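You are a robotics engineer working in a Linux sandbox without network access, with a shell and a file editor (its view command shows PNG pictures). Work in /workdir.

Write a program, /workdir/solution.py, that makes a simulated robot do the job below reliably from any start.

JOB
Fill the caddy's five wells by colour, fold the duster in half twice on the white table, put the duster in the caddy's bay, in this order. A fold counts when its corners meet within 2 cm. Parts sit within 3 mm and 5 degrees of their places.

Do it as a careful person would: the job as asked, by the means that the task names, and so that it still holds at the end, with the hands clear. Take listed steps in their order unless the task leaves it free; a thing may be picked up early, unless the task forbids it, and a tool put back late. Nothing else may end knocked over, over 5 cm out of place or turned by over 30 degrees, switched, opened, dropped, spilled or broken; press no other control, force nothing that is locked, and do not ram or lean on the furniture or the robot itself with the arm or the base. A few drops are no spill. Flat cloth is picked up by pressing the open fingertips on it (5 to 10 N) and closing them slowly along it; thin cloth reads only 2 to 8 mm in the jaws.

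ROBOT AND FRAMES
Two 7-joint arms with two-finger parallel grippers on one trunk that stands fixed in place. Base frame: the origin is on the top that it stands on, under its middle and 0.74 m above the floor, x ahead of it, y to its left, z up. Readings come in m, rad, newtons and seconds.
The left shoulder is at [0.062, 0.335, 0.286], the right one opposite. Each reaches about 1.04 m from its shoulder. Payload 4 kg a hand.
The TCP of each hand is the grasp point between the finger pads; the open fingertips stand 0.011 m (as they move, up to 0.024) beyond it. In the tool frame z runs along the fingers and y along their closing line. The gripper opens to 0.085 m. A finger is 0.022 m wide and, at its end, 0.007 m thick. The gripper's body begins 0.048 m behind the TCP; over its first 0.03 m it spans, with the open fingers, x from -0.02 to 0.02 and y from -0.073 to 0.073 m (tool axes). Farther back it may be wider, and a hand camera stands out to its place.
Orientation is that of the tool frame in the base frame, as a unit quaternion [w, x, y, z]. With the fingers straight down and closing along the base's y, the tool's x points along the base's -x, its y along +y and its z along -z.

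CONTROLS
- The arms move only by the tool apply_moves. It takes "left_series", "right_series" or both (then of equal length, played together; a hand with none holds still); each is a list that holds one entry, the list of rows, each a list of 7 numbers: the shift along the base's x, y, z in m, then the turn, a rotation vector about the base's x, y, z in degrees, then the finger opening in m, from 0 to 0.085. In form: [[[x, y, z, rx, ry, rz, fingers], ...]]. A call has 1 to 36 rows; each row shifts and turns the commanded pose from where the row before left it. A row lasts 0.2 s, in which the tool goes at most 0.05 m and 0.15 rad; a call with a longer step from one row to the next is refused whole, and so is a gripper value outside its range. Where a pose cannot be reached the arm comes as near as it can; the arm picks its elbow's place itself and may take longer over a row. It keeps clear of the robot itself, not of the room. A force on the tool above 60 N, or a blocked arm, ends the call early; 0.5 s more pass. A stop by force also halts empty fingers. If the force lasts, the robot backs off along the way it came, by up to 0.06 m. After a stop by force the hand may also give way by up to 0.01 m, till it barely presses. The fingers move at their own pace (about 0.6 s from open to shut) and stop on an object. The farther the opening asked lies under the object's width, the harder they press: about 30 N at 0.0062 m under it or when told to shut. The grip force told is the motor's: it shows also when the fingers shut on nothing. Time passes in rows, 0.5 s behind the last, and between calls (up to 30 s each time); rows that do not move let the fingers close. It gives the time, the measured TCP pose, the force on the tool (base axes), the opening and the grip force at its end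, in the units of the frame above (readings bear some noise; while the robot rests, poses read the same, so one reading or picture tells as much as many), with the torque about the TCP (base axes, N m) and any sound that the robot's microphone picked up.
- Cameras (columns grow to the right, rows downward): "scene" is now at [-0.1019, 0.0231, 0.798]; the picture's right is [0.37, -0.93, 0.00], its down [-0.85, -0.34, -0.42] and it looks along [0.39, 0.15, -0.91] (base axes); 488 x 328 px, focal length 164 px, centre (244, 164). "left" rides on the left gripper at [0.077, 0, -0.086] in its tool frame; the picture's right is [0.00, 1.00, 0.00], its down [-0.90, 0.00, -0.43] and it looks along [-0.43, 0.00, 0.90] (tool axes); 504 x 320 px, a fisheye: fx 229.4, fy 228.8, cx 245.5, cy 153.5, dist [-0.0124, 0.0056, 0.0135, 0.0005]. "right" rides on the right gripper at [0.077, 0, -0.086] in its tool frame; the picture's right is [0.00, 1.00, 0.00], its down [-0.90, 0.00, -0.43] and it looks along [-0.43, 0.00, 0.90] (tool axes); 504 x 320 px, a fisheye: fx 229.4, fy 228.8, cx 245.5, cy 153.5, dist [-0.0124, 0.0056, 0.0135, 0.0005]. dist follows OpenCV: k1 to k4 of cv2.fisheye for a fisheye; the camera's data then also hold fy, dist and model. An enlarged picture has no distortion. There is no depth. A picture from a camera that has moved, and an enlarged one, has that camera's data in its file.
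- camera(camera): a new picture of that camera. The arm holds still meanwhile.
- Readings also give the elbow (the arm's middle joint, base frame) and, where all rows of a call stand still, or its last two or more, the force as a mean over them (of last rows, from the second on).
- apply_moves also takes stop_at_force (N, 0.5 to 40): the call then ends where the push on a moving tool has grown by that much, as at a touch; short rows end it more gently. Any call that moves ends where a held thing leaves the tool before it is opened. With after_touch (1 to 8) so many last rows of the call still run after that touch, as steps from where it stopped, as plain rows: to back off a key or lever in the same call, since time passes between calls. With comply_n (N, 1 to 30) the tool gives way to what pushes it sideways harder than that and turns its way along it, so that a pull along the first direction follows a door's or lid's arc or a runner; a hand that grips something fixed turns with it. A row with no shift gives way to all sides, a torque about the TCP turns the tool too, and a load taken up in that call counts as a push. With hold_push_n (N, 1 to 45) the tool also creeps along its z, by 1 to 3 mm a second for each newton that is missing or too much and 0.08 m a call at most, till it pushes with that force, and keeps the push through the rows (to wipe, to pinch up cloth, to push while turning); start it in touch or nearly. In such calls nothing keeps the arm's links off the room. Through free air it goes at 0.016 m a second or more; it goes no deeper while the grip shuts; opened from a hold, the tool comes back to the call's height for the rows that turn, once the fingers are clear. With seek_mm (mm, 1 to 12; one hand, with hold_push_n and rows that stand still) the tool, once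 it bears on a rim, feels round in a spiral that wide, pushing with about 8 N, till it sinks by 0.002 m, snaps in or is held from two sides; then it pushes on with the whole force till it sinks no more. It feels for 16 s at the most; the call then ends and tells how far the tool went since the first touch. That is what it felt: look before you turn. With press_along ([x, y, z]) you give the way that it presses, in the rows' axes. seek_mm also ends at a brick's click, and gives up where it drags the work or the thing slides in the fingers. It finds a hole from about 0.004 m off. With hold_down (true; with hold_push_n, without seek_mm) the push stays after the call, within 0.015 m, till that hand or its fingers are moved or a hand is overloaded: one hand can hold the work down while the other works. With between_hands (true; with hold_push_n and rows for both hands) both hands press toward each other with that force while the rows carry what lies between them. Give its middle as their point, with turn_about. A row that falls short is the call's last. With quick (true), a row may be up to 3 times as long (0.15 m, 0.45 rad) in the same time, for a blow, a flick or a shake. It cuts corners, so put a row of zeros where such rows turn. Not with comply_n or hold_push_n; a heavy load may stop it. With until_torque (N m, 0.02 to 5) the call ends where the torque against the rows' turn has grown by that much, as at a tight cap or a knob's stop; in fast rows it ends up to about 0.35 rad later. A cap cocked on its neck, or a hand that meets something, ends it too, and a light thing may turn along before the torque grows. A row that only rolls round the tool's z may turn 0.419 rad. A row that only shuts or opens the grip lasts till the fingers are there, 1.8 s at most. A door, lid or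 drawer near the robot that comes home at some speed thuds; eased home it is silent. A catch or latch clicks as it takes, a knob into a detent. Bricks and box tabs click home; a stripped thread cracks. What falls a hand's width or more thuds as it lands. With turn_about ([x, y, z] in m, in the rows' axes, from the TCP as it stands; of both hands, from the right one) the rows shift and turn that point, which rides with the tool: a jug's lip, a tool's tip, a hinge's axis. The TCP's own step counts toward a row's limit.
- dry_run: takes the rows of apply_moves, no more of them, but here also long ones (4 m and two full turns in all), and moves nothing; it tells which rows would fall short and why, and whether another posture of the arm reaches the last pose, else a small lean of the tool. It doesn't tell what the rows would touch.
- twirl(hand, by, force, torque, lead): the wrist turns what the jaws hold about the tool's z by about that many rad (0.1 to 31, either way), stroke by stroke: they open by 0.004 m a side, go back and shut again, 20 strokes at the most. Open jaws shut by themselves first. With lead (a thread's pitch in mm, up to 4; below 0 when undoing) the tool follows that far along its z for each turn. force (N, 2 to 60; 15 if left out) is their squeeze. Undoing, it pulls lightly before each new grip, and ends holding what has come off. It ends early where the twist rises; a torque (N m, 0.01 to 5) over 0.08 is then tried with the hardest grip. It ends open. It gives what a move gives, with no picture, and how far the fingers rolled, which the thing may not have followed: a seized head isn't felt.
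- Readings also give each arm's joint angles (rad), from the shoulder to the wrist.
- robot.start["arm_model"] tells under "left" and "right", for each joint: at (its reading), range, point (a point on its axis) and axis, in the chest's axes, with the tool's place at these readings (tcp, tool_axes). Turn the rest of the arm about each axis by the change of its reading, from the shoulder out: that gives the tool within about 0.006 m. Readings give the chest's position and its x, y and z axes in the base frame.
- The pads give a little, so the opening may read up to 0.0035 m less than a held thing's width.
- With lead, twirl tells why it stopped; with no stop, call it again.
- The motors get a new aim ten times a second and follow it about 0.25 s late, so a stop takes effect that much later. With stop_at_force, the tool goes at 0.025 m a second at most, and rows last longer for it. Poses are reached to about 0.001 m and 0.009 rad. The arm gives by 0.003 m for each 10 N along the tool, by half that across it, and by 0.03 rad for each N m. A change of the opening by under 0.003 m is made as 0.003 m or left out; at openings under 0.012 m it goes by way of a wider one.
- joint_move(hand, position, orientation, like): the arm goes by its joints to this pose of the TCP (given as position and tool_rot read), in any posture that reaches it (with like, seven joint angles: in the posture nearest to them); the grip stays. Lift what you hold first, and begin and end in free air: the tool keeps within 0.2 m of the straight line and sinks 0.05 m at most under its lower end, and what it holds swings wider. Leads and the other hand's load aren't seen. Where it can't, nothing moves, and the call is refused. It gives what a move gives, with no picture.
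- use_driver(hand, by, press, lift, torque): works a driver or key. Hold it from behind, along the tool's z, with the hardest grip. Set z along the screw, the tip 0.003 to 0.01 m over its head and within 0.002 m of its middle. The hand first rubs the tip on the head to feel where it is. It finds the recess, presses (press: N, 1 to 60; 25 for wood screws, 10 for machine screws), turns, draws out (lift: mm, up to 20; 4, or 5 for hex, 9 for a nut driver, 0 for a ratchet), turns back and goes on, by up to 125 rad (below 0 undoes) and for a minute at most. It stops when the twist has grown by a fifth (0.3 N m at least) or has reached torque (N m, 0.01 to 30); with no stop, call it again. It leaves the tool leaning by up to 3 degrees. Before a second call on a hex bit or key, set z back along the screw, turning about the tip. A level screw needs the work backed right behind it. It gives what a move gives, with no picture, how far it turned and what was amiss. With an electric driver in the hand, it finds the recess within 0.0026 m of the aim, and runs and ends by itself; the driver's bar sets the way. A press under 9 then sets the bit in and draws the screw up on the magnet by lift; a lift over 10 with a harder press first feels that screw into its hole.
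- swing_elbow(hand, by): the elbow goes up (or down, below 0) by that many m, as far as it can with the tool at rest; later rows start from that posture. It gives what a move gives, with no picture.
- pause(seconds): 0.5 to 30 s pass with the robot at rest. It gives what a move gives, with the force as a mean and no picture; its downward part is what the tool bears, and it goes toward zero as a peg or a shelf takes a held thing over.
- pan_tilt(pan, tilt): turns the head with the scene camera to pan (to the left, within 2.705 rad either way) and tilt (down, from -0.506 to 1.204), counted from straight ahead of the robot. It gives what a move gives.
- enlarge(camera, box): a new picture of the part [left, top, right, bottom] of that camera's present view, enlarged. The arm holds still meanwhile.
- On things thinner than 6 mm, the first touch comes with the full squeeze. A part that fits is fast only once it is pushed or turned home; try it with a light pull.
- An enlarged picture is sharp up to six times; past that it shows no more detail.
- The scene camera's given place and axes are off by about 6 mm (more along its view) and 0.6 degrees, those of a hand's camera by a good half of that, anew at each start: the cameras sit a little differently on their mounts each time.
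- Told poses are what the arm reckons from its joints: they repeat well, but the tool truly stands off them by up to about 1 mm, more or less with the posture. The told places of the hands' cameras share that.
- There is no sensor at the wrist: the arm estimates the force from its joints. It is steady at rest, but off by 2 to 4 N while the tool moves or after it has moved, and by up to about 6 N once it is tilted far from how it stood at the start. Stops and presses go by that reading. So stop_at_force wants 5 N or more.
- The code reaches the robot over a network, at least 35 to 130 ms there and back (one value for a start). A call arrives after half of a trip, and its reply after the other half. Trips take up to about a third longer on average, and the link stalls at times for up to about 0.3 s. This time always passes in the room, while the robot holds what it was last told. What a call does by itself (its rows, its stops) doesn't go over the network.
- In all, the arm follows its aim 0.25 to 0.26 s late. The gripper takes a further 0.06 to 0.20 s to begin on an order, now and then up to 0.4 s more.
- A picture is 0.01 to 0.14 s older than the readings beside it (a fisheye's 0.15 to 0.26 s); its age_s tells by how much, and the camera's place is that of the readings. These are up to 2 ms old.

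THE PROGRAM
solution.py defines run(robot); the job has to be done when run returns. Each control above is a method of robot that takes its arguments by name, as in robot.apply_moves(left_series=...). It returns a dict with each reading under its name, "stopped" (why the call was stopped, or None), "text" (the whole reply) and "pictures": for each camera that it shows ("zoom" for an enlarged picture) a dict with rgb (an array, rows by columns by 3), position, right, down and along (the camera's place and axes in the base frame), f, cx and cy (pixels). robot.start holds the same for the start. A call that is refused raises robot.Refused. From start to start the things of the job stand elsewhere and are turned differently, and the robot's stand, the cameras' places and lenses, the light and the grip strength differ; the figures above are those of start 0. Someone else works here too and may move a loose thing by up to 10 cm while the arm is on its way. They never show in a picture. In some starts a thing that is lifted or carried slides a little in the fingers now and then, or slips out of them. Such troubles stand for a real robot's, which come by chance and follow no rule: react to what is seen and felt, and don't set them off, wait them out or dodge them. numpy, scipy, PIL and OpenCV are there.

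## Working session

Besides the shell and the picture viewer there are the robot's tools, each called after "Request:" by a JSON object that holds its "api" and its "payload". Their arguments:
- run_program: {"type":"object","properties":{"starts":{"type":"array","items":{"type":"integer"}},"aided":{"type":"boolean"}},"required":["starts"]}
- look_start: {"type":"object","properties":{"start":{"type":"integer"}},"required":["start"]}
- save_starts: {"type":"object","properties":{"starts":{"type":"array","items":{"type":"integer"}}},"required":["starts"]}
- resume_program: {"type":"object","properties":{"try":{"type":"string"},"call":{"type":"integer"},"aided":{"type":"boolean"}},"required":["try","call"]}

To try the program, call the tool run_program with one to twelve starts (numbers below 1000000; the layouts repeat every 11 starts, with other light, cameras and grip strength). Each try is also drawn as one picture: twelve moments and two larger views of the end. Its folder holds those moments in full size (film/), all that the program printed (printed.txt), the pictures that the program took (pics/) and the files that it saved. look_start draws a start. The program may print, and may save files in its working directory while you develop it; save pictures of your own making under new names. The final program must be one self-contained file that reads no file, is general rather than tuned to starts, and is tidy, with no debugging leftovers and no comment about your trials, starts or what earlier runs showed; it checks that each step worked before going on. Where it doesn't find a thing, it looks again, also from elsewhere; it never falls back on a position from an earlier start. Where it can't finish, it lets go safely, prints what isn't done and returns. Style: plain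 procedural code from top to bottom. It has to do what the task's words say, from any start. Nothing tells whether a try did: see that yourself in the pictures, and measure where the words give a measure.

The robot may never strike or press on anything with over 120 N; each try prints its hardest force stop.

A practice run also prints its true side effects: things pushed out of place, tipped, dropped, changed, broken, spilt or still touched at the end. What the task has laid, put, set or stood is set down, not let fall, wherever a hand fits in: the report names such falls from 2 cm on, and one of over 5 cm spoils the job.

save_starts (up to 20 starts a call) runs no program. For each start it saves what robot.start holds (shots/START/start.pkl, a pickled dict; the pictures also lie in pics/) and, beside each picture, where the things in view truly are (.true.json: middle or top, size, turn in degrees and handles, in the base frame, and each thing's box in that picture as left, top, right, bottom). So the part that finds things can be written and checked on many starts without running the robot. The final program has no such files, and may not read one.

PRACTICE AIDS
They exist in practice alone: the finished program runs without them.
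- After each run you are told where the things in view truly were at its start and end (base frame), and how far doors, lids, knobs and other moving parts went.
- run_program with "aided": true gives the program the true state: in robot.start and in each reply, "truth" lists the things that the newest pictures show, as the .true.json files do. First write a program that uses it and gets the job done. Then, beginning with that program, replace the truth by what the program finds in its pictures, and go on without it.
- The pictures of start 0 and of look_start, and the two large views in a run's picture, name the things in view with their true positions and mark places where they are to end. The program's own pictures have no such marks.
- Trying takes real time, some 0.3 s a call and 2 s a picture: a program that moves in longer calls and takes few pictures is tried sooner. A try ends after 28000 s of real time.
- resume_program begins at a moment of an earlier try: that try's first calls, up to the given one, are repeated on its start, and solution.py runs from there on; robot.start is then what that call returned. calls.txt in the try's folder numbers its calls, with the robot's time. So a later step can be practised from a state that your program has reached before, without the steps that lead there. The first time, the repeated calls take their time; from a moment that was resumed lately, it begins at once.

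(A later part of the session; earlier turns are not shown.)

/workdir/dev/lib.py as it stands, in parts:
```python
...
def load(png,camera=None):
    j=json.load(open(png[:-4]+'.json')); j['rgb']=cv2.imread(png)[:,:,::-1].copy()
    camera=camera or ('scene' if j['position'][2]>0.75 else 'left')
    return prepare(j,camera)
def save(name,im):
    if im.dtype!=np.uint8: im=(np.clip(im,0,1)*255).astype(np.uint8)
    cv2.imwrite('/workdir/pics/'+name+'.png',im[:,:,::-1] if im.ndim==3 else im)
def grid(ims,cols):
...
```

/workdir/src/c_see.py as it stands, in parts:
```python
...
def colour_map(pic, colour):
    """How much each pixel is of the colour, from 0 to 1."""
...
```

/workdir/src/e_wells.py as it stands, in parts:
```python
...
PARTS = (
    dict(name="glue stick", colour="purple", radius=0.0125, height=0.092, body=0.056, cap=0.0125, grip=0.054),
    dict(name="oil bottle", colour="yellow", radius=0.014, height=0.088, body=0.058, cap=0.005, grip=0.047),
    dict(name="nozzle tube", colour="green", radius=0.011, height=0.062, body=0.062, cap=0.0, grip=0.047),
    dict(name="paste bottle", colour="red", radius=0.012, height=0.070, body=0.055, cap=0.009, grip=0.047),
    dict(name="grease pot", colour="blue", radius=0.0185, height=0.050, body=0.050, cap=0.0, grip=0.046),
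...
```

```bash
cd /workdir && cat src/e_wells.py src/z_run.py dev/hook.py dev/lib.py
```

```text
# ---------------------------------------------------------------- the five parts and their wells

# In the order of the leaflet. body: height of the coloured body; cap: the radius of what is above
# it; grip: height at which the part is taken.
PARTS = (
    dict(name="glue stick", colour="purple", radius=0.0125, height=0.092, body=0.056, cap=0.0125, grip=0.054),
    dict(name="oil bottle", colour="yellow", radius=0.014, height=0.088, body=0.058, cap=0.005, grip=0.047),
    dict(name="nozzle tube", colour="green", radius=0.011, height=0.062, body=0.062, cap=0.0, grip=0.047),
    dict(name="paste bottle", colour="red", radius=0.012, height=0.070, body=0.055, cap=0.009, grip=0.047),
    dict(name="grease pot", colour="blue", radius=0.0185, height=0.050, body=0.050, cap=0.0, grip=0.046),
)
WELL_TOP, WELL_FLOOR = 0.022, 0.004
CIRCLE = toward(np.arange(0, 360, 10)).T


def find_well(pic, part, middle, reach):
    """Middle of the rim of the part's well near middle, and how clearly it shows."""
    bright = colour_map(pic, part["colour"]) * pic["hsv"][..., 2]
    bright = bright / (np.percentile(bright[bright > 0.03], 90) if (bright > 0.03).any() else 1.0)
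    wall = part["radius"] + 0.003
    rims = [(wall, 1.0), (wall - 0.0032, -0.5), (wall + 0.0032, -0.5)]
    cell = 0.001 if reach < 0.2 else 0.002
    places = square(middle, reach, cell)
    size = int(0.028 / cell)
    distance = np.hypot(*np.mgrid[-size:size + 1, -size:size + 1]) * cell
    rings = [np.exp(-((distance - r) / cell) ** 2) for r, _ in rims]
    kernel = sum(weight * ring / ring.sum() for ring, (_, weight) in zip(rings, rims))
    response = cv2.filter2D(from_above(pic, bright, places, WELL_TOP), -1, kernel)
    start = places.reshape(-1, 2)[np.argmax(response)]
    return climb(lambda xy: sum(w * from_above(pic, bright, xy + r * CIRCLE, WELL_TOP).mean() for r, w in rims),
                 start, [0.001, 0.001])


def find_row(pic, middle, reach):
    """The five wells, if the picture shows them in a row."""
    found = {part["colour"]: find_well(pic, part, middle, reach) for part in PARTS}
    places = np.array([xy for xy, _ in found.values()])
    spread = np.linalg.svd(places - places.mean(0), compute_uv=False)
    if min(score for _, score in found.values()) > 0.12 and spread[0] < 0.2 and spread[1] < 0.012:
        return {colour: xy for colour, (xy, _) in found.items()}
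    return None


def locate_caddy():
    """Finds the wells, picks the arm that works at them and calibrates that hand's camera on them."""
    for places in ([None], [(0.15, 0.55), (0.35, 0.55), (0.0, 0.62), (0.25, 0.7)]):
        for place, hand in itertools.product(places, HANDS):
            s = np.array([1, 1 if hand == "left" else -1])
            if place is not None:
                pose = next(views_of(hand, at(place * s, 0), 0.48, 5, (0, 40, -40)), None)
                if pose is None or not travel(hand, pose):
                    continue
            wells = find_row(look(hand), np.array([0.17, 0.55]) * s, 0.32)
            if wells:
                S["near"], S["wells"] = hand, wells
                return
    raise Stuck("the caddy's wells were not found")


def calibrate_on_wells():
    hand = S["near"]
    middle = at(np.mean(list(S["wells"].values()), axis=0), WELL_TOP)
    sightings = []
    for distance, slant, turns in ((0.3, 10, (-75, -55, -35)), (0.3, 10, (75, 55, 35)), (0.24, 40, (10, 30, -10))):
        for farther in (0.0, 0.08, 0.16):
            pose = next(views_of(hand, middle, distance + farther, slant, turns), None)
            if pose is not None and travel(hand, pose):
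                rest()
                pic = look(hand, [around(xy, 0.035, 0, WELL_TOP) for xy in S["wells"].values()])
                for part in PARTS:
                    xy, score = find_well(pic, part, S["wells"][part["colour"]], 0.13)
                    if score > 0.25:
                        sightings.append((pic, project(pic, at(xy, WELL_TOP)), part["colour"], WELL_TOP, None))
                break
    S["wells"].update(calibrate(hand, sightings))


def hull_of(pic, foot, axis, radius, low, high):
    across = unit(np.cross(axis, [1, 0, 0] if abs(axis[0]) < 0.8 else [0, 1, 0]))
    rim = radius * CIRCLE @ [across, np.cross(axis, across)]
    pixels = project(pic, np.concatenate([foot + rim + axis * low, foot + rim + axis * high]))
    return cv2.convexHull(np.clip(pixels, -2000, 2000).astype(np.float32))[:, 0]


def overlap(pic, part, foot, axis, hidden=None):
    """How well the part's coloured body, at foot and along axis, matches the picture (0 to 1)."""
    body = hull_of(pic, foot, axis, part["radius"], 0, part["body"])
    margin = 3 + 0.12 * np.ptp(body, axis=0).max()
    low = np.clip(body.min(0) - margin, 0, None).astype(int)
    high = np.minimum(body.max(0) + margin, pic["rgb"].shape[1::-1]).astype(int)
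    if (high - low).min() < 3:
        return 0.0
    window = np.s_[low[1]:high[1], low[0]:high[0]]
    fine = 4 if (high - low).max() < 150 else 2
    model = np.zeros((high - low)[::-1] * fine, np.uint8)
    shapes = [(body, 255)]
    if part["cap"] and (pic["pose"][0] - foot) @ axis > part["body"]:
        shapes.append((hull_of(pic, foot, axis, part["cap"], part["body"], part["height"]), 0))
    for hull, value in shapes:
        cv2.fillConvexPoly(model, np.round(((hull - low + 0.5) * fine - 0.5) * 16).astype(np.int32), value, 8, 4)
    model = cv2.resize(model, tuple(int(n) for n in high - low), interpolation=cv2.INTER_AREA) / 255.0
    seen = colour_map(pic, part["colour"])[window]
    shown = 1.0 if hidden is None else ~hidden[window]
    both = (model * seen * shown).sum()
    return both / (((model + seen) * shown).sum() - both + 1.0)


def standing(u):
    return at(u, 0.0), UP


def lying(part, u):
    axis = at(toward(u[2]), 0)
    return at(u, part["radius"]) - axis * part["body"] / 2, axis


def find_part(pic, part, middle, reach):
    """The best match of the part on the table near middle: (score, foot, axis)."""
    seen = ndimage.binary_closing(colour_map(pic, part["colour"]) > 0.5, iterations=2)
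    count, _, stats, centres = cv2.connectedComponentsWithStats(seen.astype(np.uint8))
    best = (0.0, None, None)
    for index in 1 + np.argsort(-stats[1:, cv2.CC_STAT_AREA])[:12]:
        xy = on_level(pic, centres[index], part["body"] * 0.4)[:2]
        full = cv2.contourArea(hull_of(pic, at(xy, 0), UP, part["radius"], 0, part["body"]))
        at_well = any(np.linalg.norm(xy - well) < 0.03 for well in S["wells"].values())
        if at_well or np.linalg.norm(xy - middle) > reach or not 0.12 < stats[index, cv2.CC_STAT_AREA] / (full + 1) < 3:
            continue
        xy, score = climb(lambda u: overlap(pic, part, *standing(u)), xy, [0.004, 0.004])
        best = max(best, (score, *standing(xy)), key=lambda b: b[0])
        if score < 0.75:
            xy = on_level(pic, centres[index], part["radius"])[:2]
            turn = max(range(0, 180, 15), key=lambda a: overlap(pic, part, *lying(part, [*xy, a])))
            u, score = climb(lambda u: overlap(pic, part, *lying(part, u)), [*xy, turn], [0.003, 0.003, 6])
            best = max(best, (score - 0.12, *lying(part, u)), key=lambda b: b[0])
    return best


def survey_parts():
    """Looks with the head camera where the loose parts and the duster are."""
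    middle = np.array([0.22, 0.0])
    pic = look("scene", [[x, y, 0] for x in (-0.04, 0.52) for y in (-0.36, 0.36)])
    note_heap(pic)
    for part in PARTS:
        if part["colour"] not in S["filled"]:
            score, foot, axis = find_part(pic, part, middle, 0.42)
            trace("survey", part["colour"], score, foot, axis)
            if score > 0.4:
                S["loose"][part["colour"]] = foot, axis
    return pic


def over_well(part, lean, z):
    """The pose over the part's well: the jaws close across the row, the wrist is on its empty end."""
    hand = S["near"]
    row = S["wells"]["blue"] - S["wells"]["purple"]
    return wound(hand, make_pose(S["wells"][part["colour"]], z, heading(row), lean, opening=0.0))


def lean_for(part):
    """The least lean at which the arm gets down to the part's well with room to spare."""
    for lean in (12, 18, 24, 30, 35, 40):
        poses = [over_well(part, lean, z) for z in (part["grip"], 0.12)]
        if posture(S["near"], poses)[2].min() > 0.06:
            return lean
    raise Stuck(f"the {part['colour']} well is out of reach")


def ways_to_take(hand, part, xy, lean):
    """Poses that grip the part standing at xy, the clearest first."""
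    outward = heading(xy - S["shoulder"][hand][:2])
    things = obstacles(but=part["colour"])
    ways = []
    for turn in range(-150, 151, 15):
        pose = wound(hand, make_pose(xy, part["grip"], outward + turn, lean, opening=2 * part["radius"] + 0.024))
        path = np.array([changed(pose, z=z) for z in (part["grip"], 0.09, 0.13, 0.17)])
        gap = min(gap_to_things(path, things), gap_to_robot(hand, path).min())
        if posture(hand, path)[2].min() > 0.03 and gap > 0.002:
            ways.append((min(gap, 0.03) - abs(pose[3] - S["aim"][hand][3]) * 2e-5 - abs(turn) * 2e-5, pose))
    return [pose for _, pose in sorted(ways, key=lambda way: -way[0])]


def take(hand, part, lean):
    """Looks at the part from close by and grips it; tells whether the jaws hold it."""
    colour = part["colour"]
    for _ in range(4):
        foot, axis = S["loose"][colour]
        hover = part["height"] + 0.045
        pose = next((p for p in ways_to_take(hand, part, foot[:2], lean)[:4] if travel(hand, changed(p, z=hover))), None)
        if pose is None:
            return False
        rest()
        score, new, axis = find_part(look(hand, around(foot, 0.045, 0, part["height"])), part, foot[:2], 0.05)
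        trace("close", colour, score, new, axis)
        if score < 0.5:
            score, new, axis = find_part(look(hand), part, foot[:2], 0.2)
            trace("wide", colour, score, new, axis)
            if score < 0.4:
                del S["loose"][colour]
                return False
        elif axis[2] > 0.7 and np.linalg.norm(new - foot) < 0.025:
            S["loose"][colour] = new, axis
            break
        S["loose"][colour] = new, axis
        if axis[2] < 0.7:
            return False
    else:
        return False
    pose[:2] = new[:2]
    S["aim"][hand] = measured(hand)
    if not move(hand, changed(pose, z=hover - 0.01), changed(pose, (0, 0, 0.008)), pose, pose, step=0.03):
        move(hand, changed(S["aim"][hand], z=hover))
        return False
    grip(hand, 2 * part["radius"] + 0.004)
    grip(hand, 0.0)
    trace("grip", width(hand), measured(hand)[:3] - pose[:3])
    if not holds(hand, part):
        move(hand, pose, changed(pose, z=hover))
        return False
    axes = measured_axes(hand)
    offset = axes.T @ (new - S["now"][hand + "_position"])
    S["held"] = offset * [1, 0, 1], axes.T @ UP
    del S["loose"][colour]
    return True


def holds(hand, part):
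    return -0.005 < width(hand) - 2 * part["radius"] < 0.003


def held_at(hand):
    """Foot and axis of the part in the jaws, in the base frame."""
    axes = measured_axes(hand)
    return S["now"][hand + "_position"] + axes @ S["held"][0], axes @ S["held"][1]


def refit_held(pic, hand, part):
    """Measures how the part now sits in the jaws: shifts along and across it and its turn."""
    axes = measured_axes(hand)
    foot, axis = held_at(hand)
    tcp = np.array(S["now"][hand + "_position"])
    hidden = ndimage.binary_dilation((pic["hsv"][..., 2] < 0.2) & (colour_map(pic, part["colour"]) < 0.3), iterations=2)

    def placed(u):
        turn = Rotation.from_rotvec(axes[:, 1] * np.radians(u[2])).as_matrix()
        return tcp + turn @ (foot - tcp + axis * u[0] + np.cross(axes[:, 1], axis) * u[1]) + axes[:, 1] * u[3], turn @ axis

    before = overlap(pic, part, foot, axis, hidden)
    u, score = climb(lambda u: overlap(pic, part, *placed(u), hidden), np.zeros(4), [0.003, 0.001, 4, 0.001])
    trace("held", before, score, u)


def put_in_well(part, lean):
    """Carries the part to its well and sets it in; tells whether it stands there."""
    hand, colour = S["near"], part["colour"]
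    hover = over_well(part, lean, part["grip"] + WELL_TOP + 0.045)
    move(hand, changed(S["aim"][hand], (0, 0, 0.03)), step=0.02)
    pic = look(hand, around(held_at(hand)[0], 0.035, 0.02, 0.1))
    refit_held(pic, hand, part)
    if not travel(hand, hover, load=part["grip"], least=part["grip"] + 0.03, step=0.025):
        raise Stuck(f"there is no clear way to the {colour} well")
    rest()
    trace("carried", width(hand))
    if not holds(hand, part):
        return False
    pic = look(hand, around(S["wells"][colour], 0.035, 0, 0.125))
    refit_held(pic, hand, part)
    xy, score = find_well(pic, part, S["wells"][colour], 0.03)
    trace("well", score, xy, xy - S["wells"][colour])
    S["wells"][colour] = xy
    S["aim"][hand] = measured(hand)
    foot, _ = held_at(hand)
    above = changed(S["aim"][hand], at(xy, WELL_TOP + 0.004) - foot)
    move(hand, changed(above, (0, 0, 0.008)), above, above, step=0.025)
    foot, _ = held_at(hand)
    trace("above", foot[:2] - xy, foot[2])
    start = changed(S["aim"][hand], xy - foot[:2])
    move(hand, start, changed(start, (0, 0, -WELL_TOP - 0.004)), step=0.003, stop_at_force=7)
    foot, _ = held_at(hand)
    trace("down", foot[:2] - xy, foot[2], S["now"]["stopped"], S["now"][hand + "_force"])
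    if foot[2] > 0.012:
        play({hand: np.array([S["aim"][hand]] * 3)}, hold_push_n=8, seek_mm=4, press_along=[0, 0, -1])
        foot, _ = held_at(hand)
        trace("seek", foot[:2] - xy, foot[2], S["now"]["text"][-300:])
    grip(hand, 2 * part["radius"] + 0.014)
    move(hand, changed(S["aim"][hand], z=part["height"] + 0.05))
    S["filled"].add(colour)
    return True


def fill_wells():
    hand = S["near"]
    for part in PARTS:
        for _ in range(4):
            if part["colour"] in S["filled"]:
                break
            survey_parts()
            lean = lean_for(part)
            if part["colour"] in S["loose"] and take(hand, part, lean):
                put_in_well(part, lean)
            else:
                park(hand)


# ---------------------------------------------------------------- the job

def begin(robot):
    start = robot.start
    S.clear()
    S.update(robot=robot, now=start, aim={}, shoulder={}, lens={}, white={}, wells={}, loose={}, filled=set(),
             mount={camera: np.zeros(6) for camera in HANDS + ("scene",)},
             tall=np.zeros((0, 4)), heap=np.zeros((0, 4)))
    for hand in HANDS:
        joints = np.array(start["arm_model"][hand]["point"]) + start["chest position"]
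        S["shoulder"][hand] = at(joints[0], joints[1, 2])
        S["aim"][hand] = make_pose((0, 0), 0, 0)
        resync(hand)
        S["lens"][hand] = prepare(start["pictures"][hand], hand)
        S["lens"][hand].update(tcp=np.array(start[hand + "_position"]), tool=measured_axes(hand))
    S["white"].clear()


def run(robot):
    begin(robot)
    try:
        for hand in HANDS:
            now = S["aim"][hand]
            move(hand, changed(now, z=0.39))
            park(hand)
        S["now"] = robot.pan_tilt(pan=0.0, tilt=1.2)
        S["lens"]["scene"] = look("scene")
        survey_table()
        locate_caddy()
        trace("wells", S["wells"])
        look(other(S["near"]))
        calibrate_on_wells()
        trace("wells", S["wells"], S["mount"][S["near"]])
        fill_wells()
        park(S["near"])
    except Stuck as trouble:
        print("Not done:", trouble)


# ---- practice only
import time as _time
_LOG = open("log.txt", "w")
_T = {"t": 0, "n": 0, "truth": {}, "t0": _time.time()}
np.set_printoptions(precision=4, suppress=True, linewidth=200)
def trace(*a):
    print("[%d %.0fs]" % (_T["n"], _T["t"]), *[round(float(x), 4) if isinstance(x, (float, np.floating)) else x for x in a], file=_LOG, flush=True)
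class _Robot:
    def __init__(self, robot):
        self._r = robot; self.start = robot.start; self.Refused = robot.Refused
        self._see(robot.start)
    def _see(self, r):
        _T["t"] = r.get("time_s", _T["t"])
        for t in r.get("truth", []) or []:
            old = _T["truth"].get(t["name"])
            _T["truth"][t["name"]] = t
    def __getattr__(self, name):
        def call(**kw):
            try:
                r = getattr(self._r, name)(**kw)
            except self._r.Refused as e:
                trace("REFUSED", name, str(e)[:300]); raise
            _T["n"] += 1
            self._see(r)
            if name == "dry_run":
                if "fall short" in r["text"]: trace("DRY", r["text"][:200])
            elif r.get("stopped") and "stop_at_force" not in kw: trace("STOP", name, r["stopped"][:150])
            elif name == "apply_moves":
                extra = [l for l in r["text"].split("\n") if "short" in l or "sound" in l or "heard" in l]
                if extra: trace("NOTE", extra)
            if name in ("camera", "enlarge") and "truth" in r:
                import json
                with open("truth.jsonl", "a") as f: f.write(json.dumps({"n": _T["n"], "t": _T["t"], "pos": [float(x) for x in list(r["pictures"].values())[0]["position"]], "truth": r["truth"]}) + "\n")
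            return r
        return call
_run = run
def run(robot):
    try:
        _run(_Robot(robot))
    finally:
        trace("END wall", _time.time() - _T["t0"], "cpu", _time.process_time())
import json,glob,pickle,os,sys
for f in sorted(glob.glob('/workdir/src/*.py')): exec(compile(open(f).read(),f,'exec'))
def reset():
    S['mount']={c:np.zeros(6) for c in ('left','right','scene')}; S['white']={}
reset()
def load(png,camera=None):
    j=json.load(open(png[:-4]+'.json')); j['rgb']=cv2.imread(png)[:,:,::-1].copy()
    camera=camera or ('scene' if j['position'][2]>0.75 else 'left')
    return prepare(j,camera)
def save(name,im):
    if im.dtype!=np.uint8: im=(np.clip(im,0,1)*255).astype(np.uint8)
    cv2.imwrite('/workdir/pics/'+name+'.png',im[:,:,::-1] if im.ndim==3 else im)
def grid(ims,cols):
    H=max(i.shape[0] for i in ims);W=max(i.shape[1] for i in ims)
    cols=min(cols,len(ims));rows=(len(ims)+cols-1)//cols
    m=np.zeros((rows*H,cols*W,3),np.uint8)
    for k,i in enumerate(ims):
        if i.dtype!=np.uint8: i=(np.clip(i,0,1)*255).astype(np.uint8)
        if i.ndim==2: i=np.dstack([i]*3)
        r,c=divmod(k,cols);m[r*H:r*H+i.shape[0],c*W:c*W+i.shape[1]]=i
    return m
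def trace(*a): pass
```

View /workdir/start0/pics/000_scene.png

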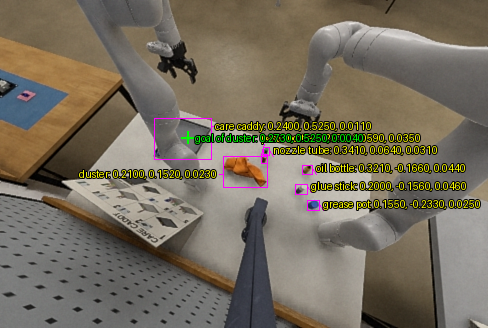

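```bash
cd /workdir && ls runs runs/008_start2 runs/007_start0 | head -80; cat dev/e2.py; python3 -c "
import pickle
d=pickle.load(open('shots/0/start.pkl','rb'));print(d.keys());print(d['text'][:3000] if 'text' in d else '')
"; cat shots/0/pics/000_scene.true.json | head -c 5000
```

```text
runs:
002_start1
003_start2
004_start0
005_start1
006_start0
006_start10
006_start2
006_start4
006_start8
006_start9
007_start0
007_start2
007_start5
008_start2
008_start8
008_start9

runs/007_start0:
calls.txt
film
film.png
log.txt
pics
printed.txt
solution.py
truth.jsonl

runs/008_start2:
calls.txt
film
film.png
log.txt
pics
printed.txt
solution.py
state.pkl
truth.jsonl
def fill_wells():
    hand=S['near']
    pickle=__import__('pickle')
    pickle.dump({k:S[k] for k in ('mount','white','near','tall','edge','wells')},open('state.pkl','wb'))
    survey_parts()
    for part in PARTS:
        t=_T['truth'].get(part['name'])
        if t: S['loose'][part['colour']]=at(t['centre'],0),UP
    for part in PARTS:
        if part['colour'] not in S['loose']: continue
        foot=S['loose'][part['colour']][0]
        for lean,z in ((12,part['height']+0.045),(30,0.08)):
            for p in ways_to_take(hand,part,foot[:2],lean)[:3]:
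                p=changed(p,toward(p[3])*(0.05 if lean==30 else 0),z=z+0.03*(lean==30))
                if travel(hand,p):
                    rest(); look(hand,around(foot,0.035,0,part['height'])); trace('pic',part['name'],foot); break
dict_keys(['stopped', 'text', 'time_s', 'left_position', 'left_tool_rot', 'left_force', 'left_ft_torque', 'left_width', 'left_grip_force', 'left_joint angles', 'left_elbow', 'right_position', 'right_tool_rot', 'right_force', 'right_ft_torque', 'right_width', 'right_grip_force', 'right_joint angles', 'right_elbow', 'chest position', 'chest axes', 'head pan, tilt', 'pictures', 'arm_model'])
time_s: 0.0
left_position: [0.3894, 0.491, 0.3181]
left_tool_rot: [0.0, 0.001, 1.0, 0.0]
left_force: [0.0, 0.0, 0.0]
left_ft_torque: [0.0, 0.0, 0.0]
left_width: 0.0853
left_grip_force: 0.0
left_joint angles: [0.309, 0.183, 0.927, 1.688, -0.15, 1.344, -2.498]
left_elbow: [0.1398, 0.3129, 0.6989]
right_position: [0.376, -0.0196, 0.2623]
right_tool_rot: [0.0, 0.0, 1.0, 0.0]
right_force: [0.0, 0.0, 0.0]
right_ft_torque: [0.0, 0.0, 0.0]
right_width: 0.0853
right_grip_force: 0.0
right_joint angles: [0.749, 0.36, -0.035, 1.562, 0.012, 1.218, 2.354]
right_elbow: [0.1722, -0.233, 0.6799]
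chest position: [-0.0, 0.0001, 0.2859]
chest axes: [[1.0, -0.0002, 0.0], [0.0002, 1.0, 0.0], [0.0, 0.0, 1.0]]
head pan, tilt: [0.379, 1.141]
{"time_s": 0.0, "things": [{"name": "glue stick", "centre": [0.2, -0.156, 0.046], "size": [0.025, 0.025, 0.092], "yaw": 148.0, "tilt": 0, "foot_top_z": [0.0, 0.092], "box": [295, 184, 307, 194]}, {"name": "oil bottle", "centre": [0.321, -0.166, 0.044], "size": [0.028, 0.028, 0.088], "yaw": 172.0, "tilt": 0, "foot_top_z": [0.0, 0.088], "box": [302, 165, 312, 174]}, {"name": "nozzle tube", "centre": [0.341, 0.064, 0.031], "size": [0.022, 0.022, 0.062], "yaw": -173.0, "tilt": 0, "foot_top_z": [0.0, 0.062], "box": [263, 147, 269, 155]}, {"name": "paste bottle", "centre": [0.297, 0.059, 0.035], "size": [0.024, 0.024, 0.07], "yaw": 175.0, "tilt": 0, "foot_top_z": [0.0, 0.07], "box": [261, 154, 267, 163]}, {"name": "grease pot", "centre": [0.155, -0.233, 0.025], "size": [0.037, 0.037, 0.05], "yaw": 61.0, "tilt": 0, "foot_top_z": [0.0, 0.05], "box": [307, 200, 319, 210]}, {"name": "duster", "centre": [0.21, 0.152, 0.023], "corners": [[0.233, 0.238, 0.026], [0.171, 0.238, 0.02], [0.152, 0.025, 0.001], [0.188, 0.008, 0.015]], "top_z": 0.061, "own_corners": [[0.247, 0.157, 0.001], [0.182, 0.23, 0.001], [0.243, 0.175, 0.001], [0.152, 0.025, 0.001]], "lies_open": 0.18, "box": [223, 156, 267, 187]}, {"name": "white table", "top": [0.09, 0.2, 0.0], "size": [1.38, 0.68], "yaw": -90.0}, {"name": "caddy's bay", "top": [0.273, 0.525, 0.004], "size": [0.206, 0.2], "yaw": -90.0}, {"name": "care caddy", "centre": [0.24, 0.525, 0.011], "size": [0.216, 0.276, 0.022], "yaw": 90.0, "tilt": 0, "foot_top_z": [0.0, 0.022], "box": [154, 118, 211, 159]}]}
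```

```bash
cd /workdir && cat > /tmp/a.py <<'E'
exec(open('/workdir/dev/lib.py').read())
B=pickle.load(open('dev/bottles.pkl','rb'))
ims=[]
for part in PARTS:
    L=B[part['name']]; print(part['name'],len(L))
    for p,f in L[:3]:
        ims.append(cv2.resize(p['rgb'],(250,250),interpolation=cv2.INTER_AREA))
    p,f=L[1]; ims.append(cv2.resize(colour_map(p,part['colour']).astype(np.float32),(250,250)))
g=grid(ims,4); save('m',np.concatenate([np.concatenate([ims[i*4+k] if ims[i*4+k].ndim==3 else np.dstack([(ims[i*4+k]*255).astype(np.uint8)]*3) for i in range(5)],1) for k in range(4)],0))
E
python3 /tmp/a.py
```

```text
glue stick 6
oil bottle 3
nozzle tube 6
paste bottle 6
grease pot 5
```

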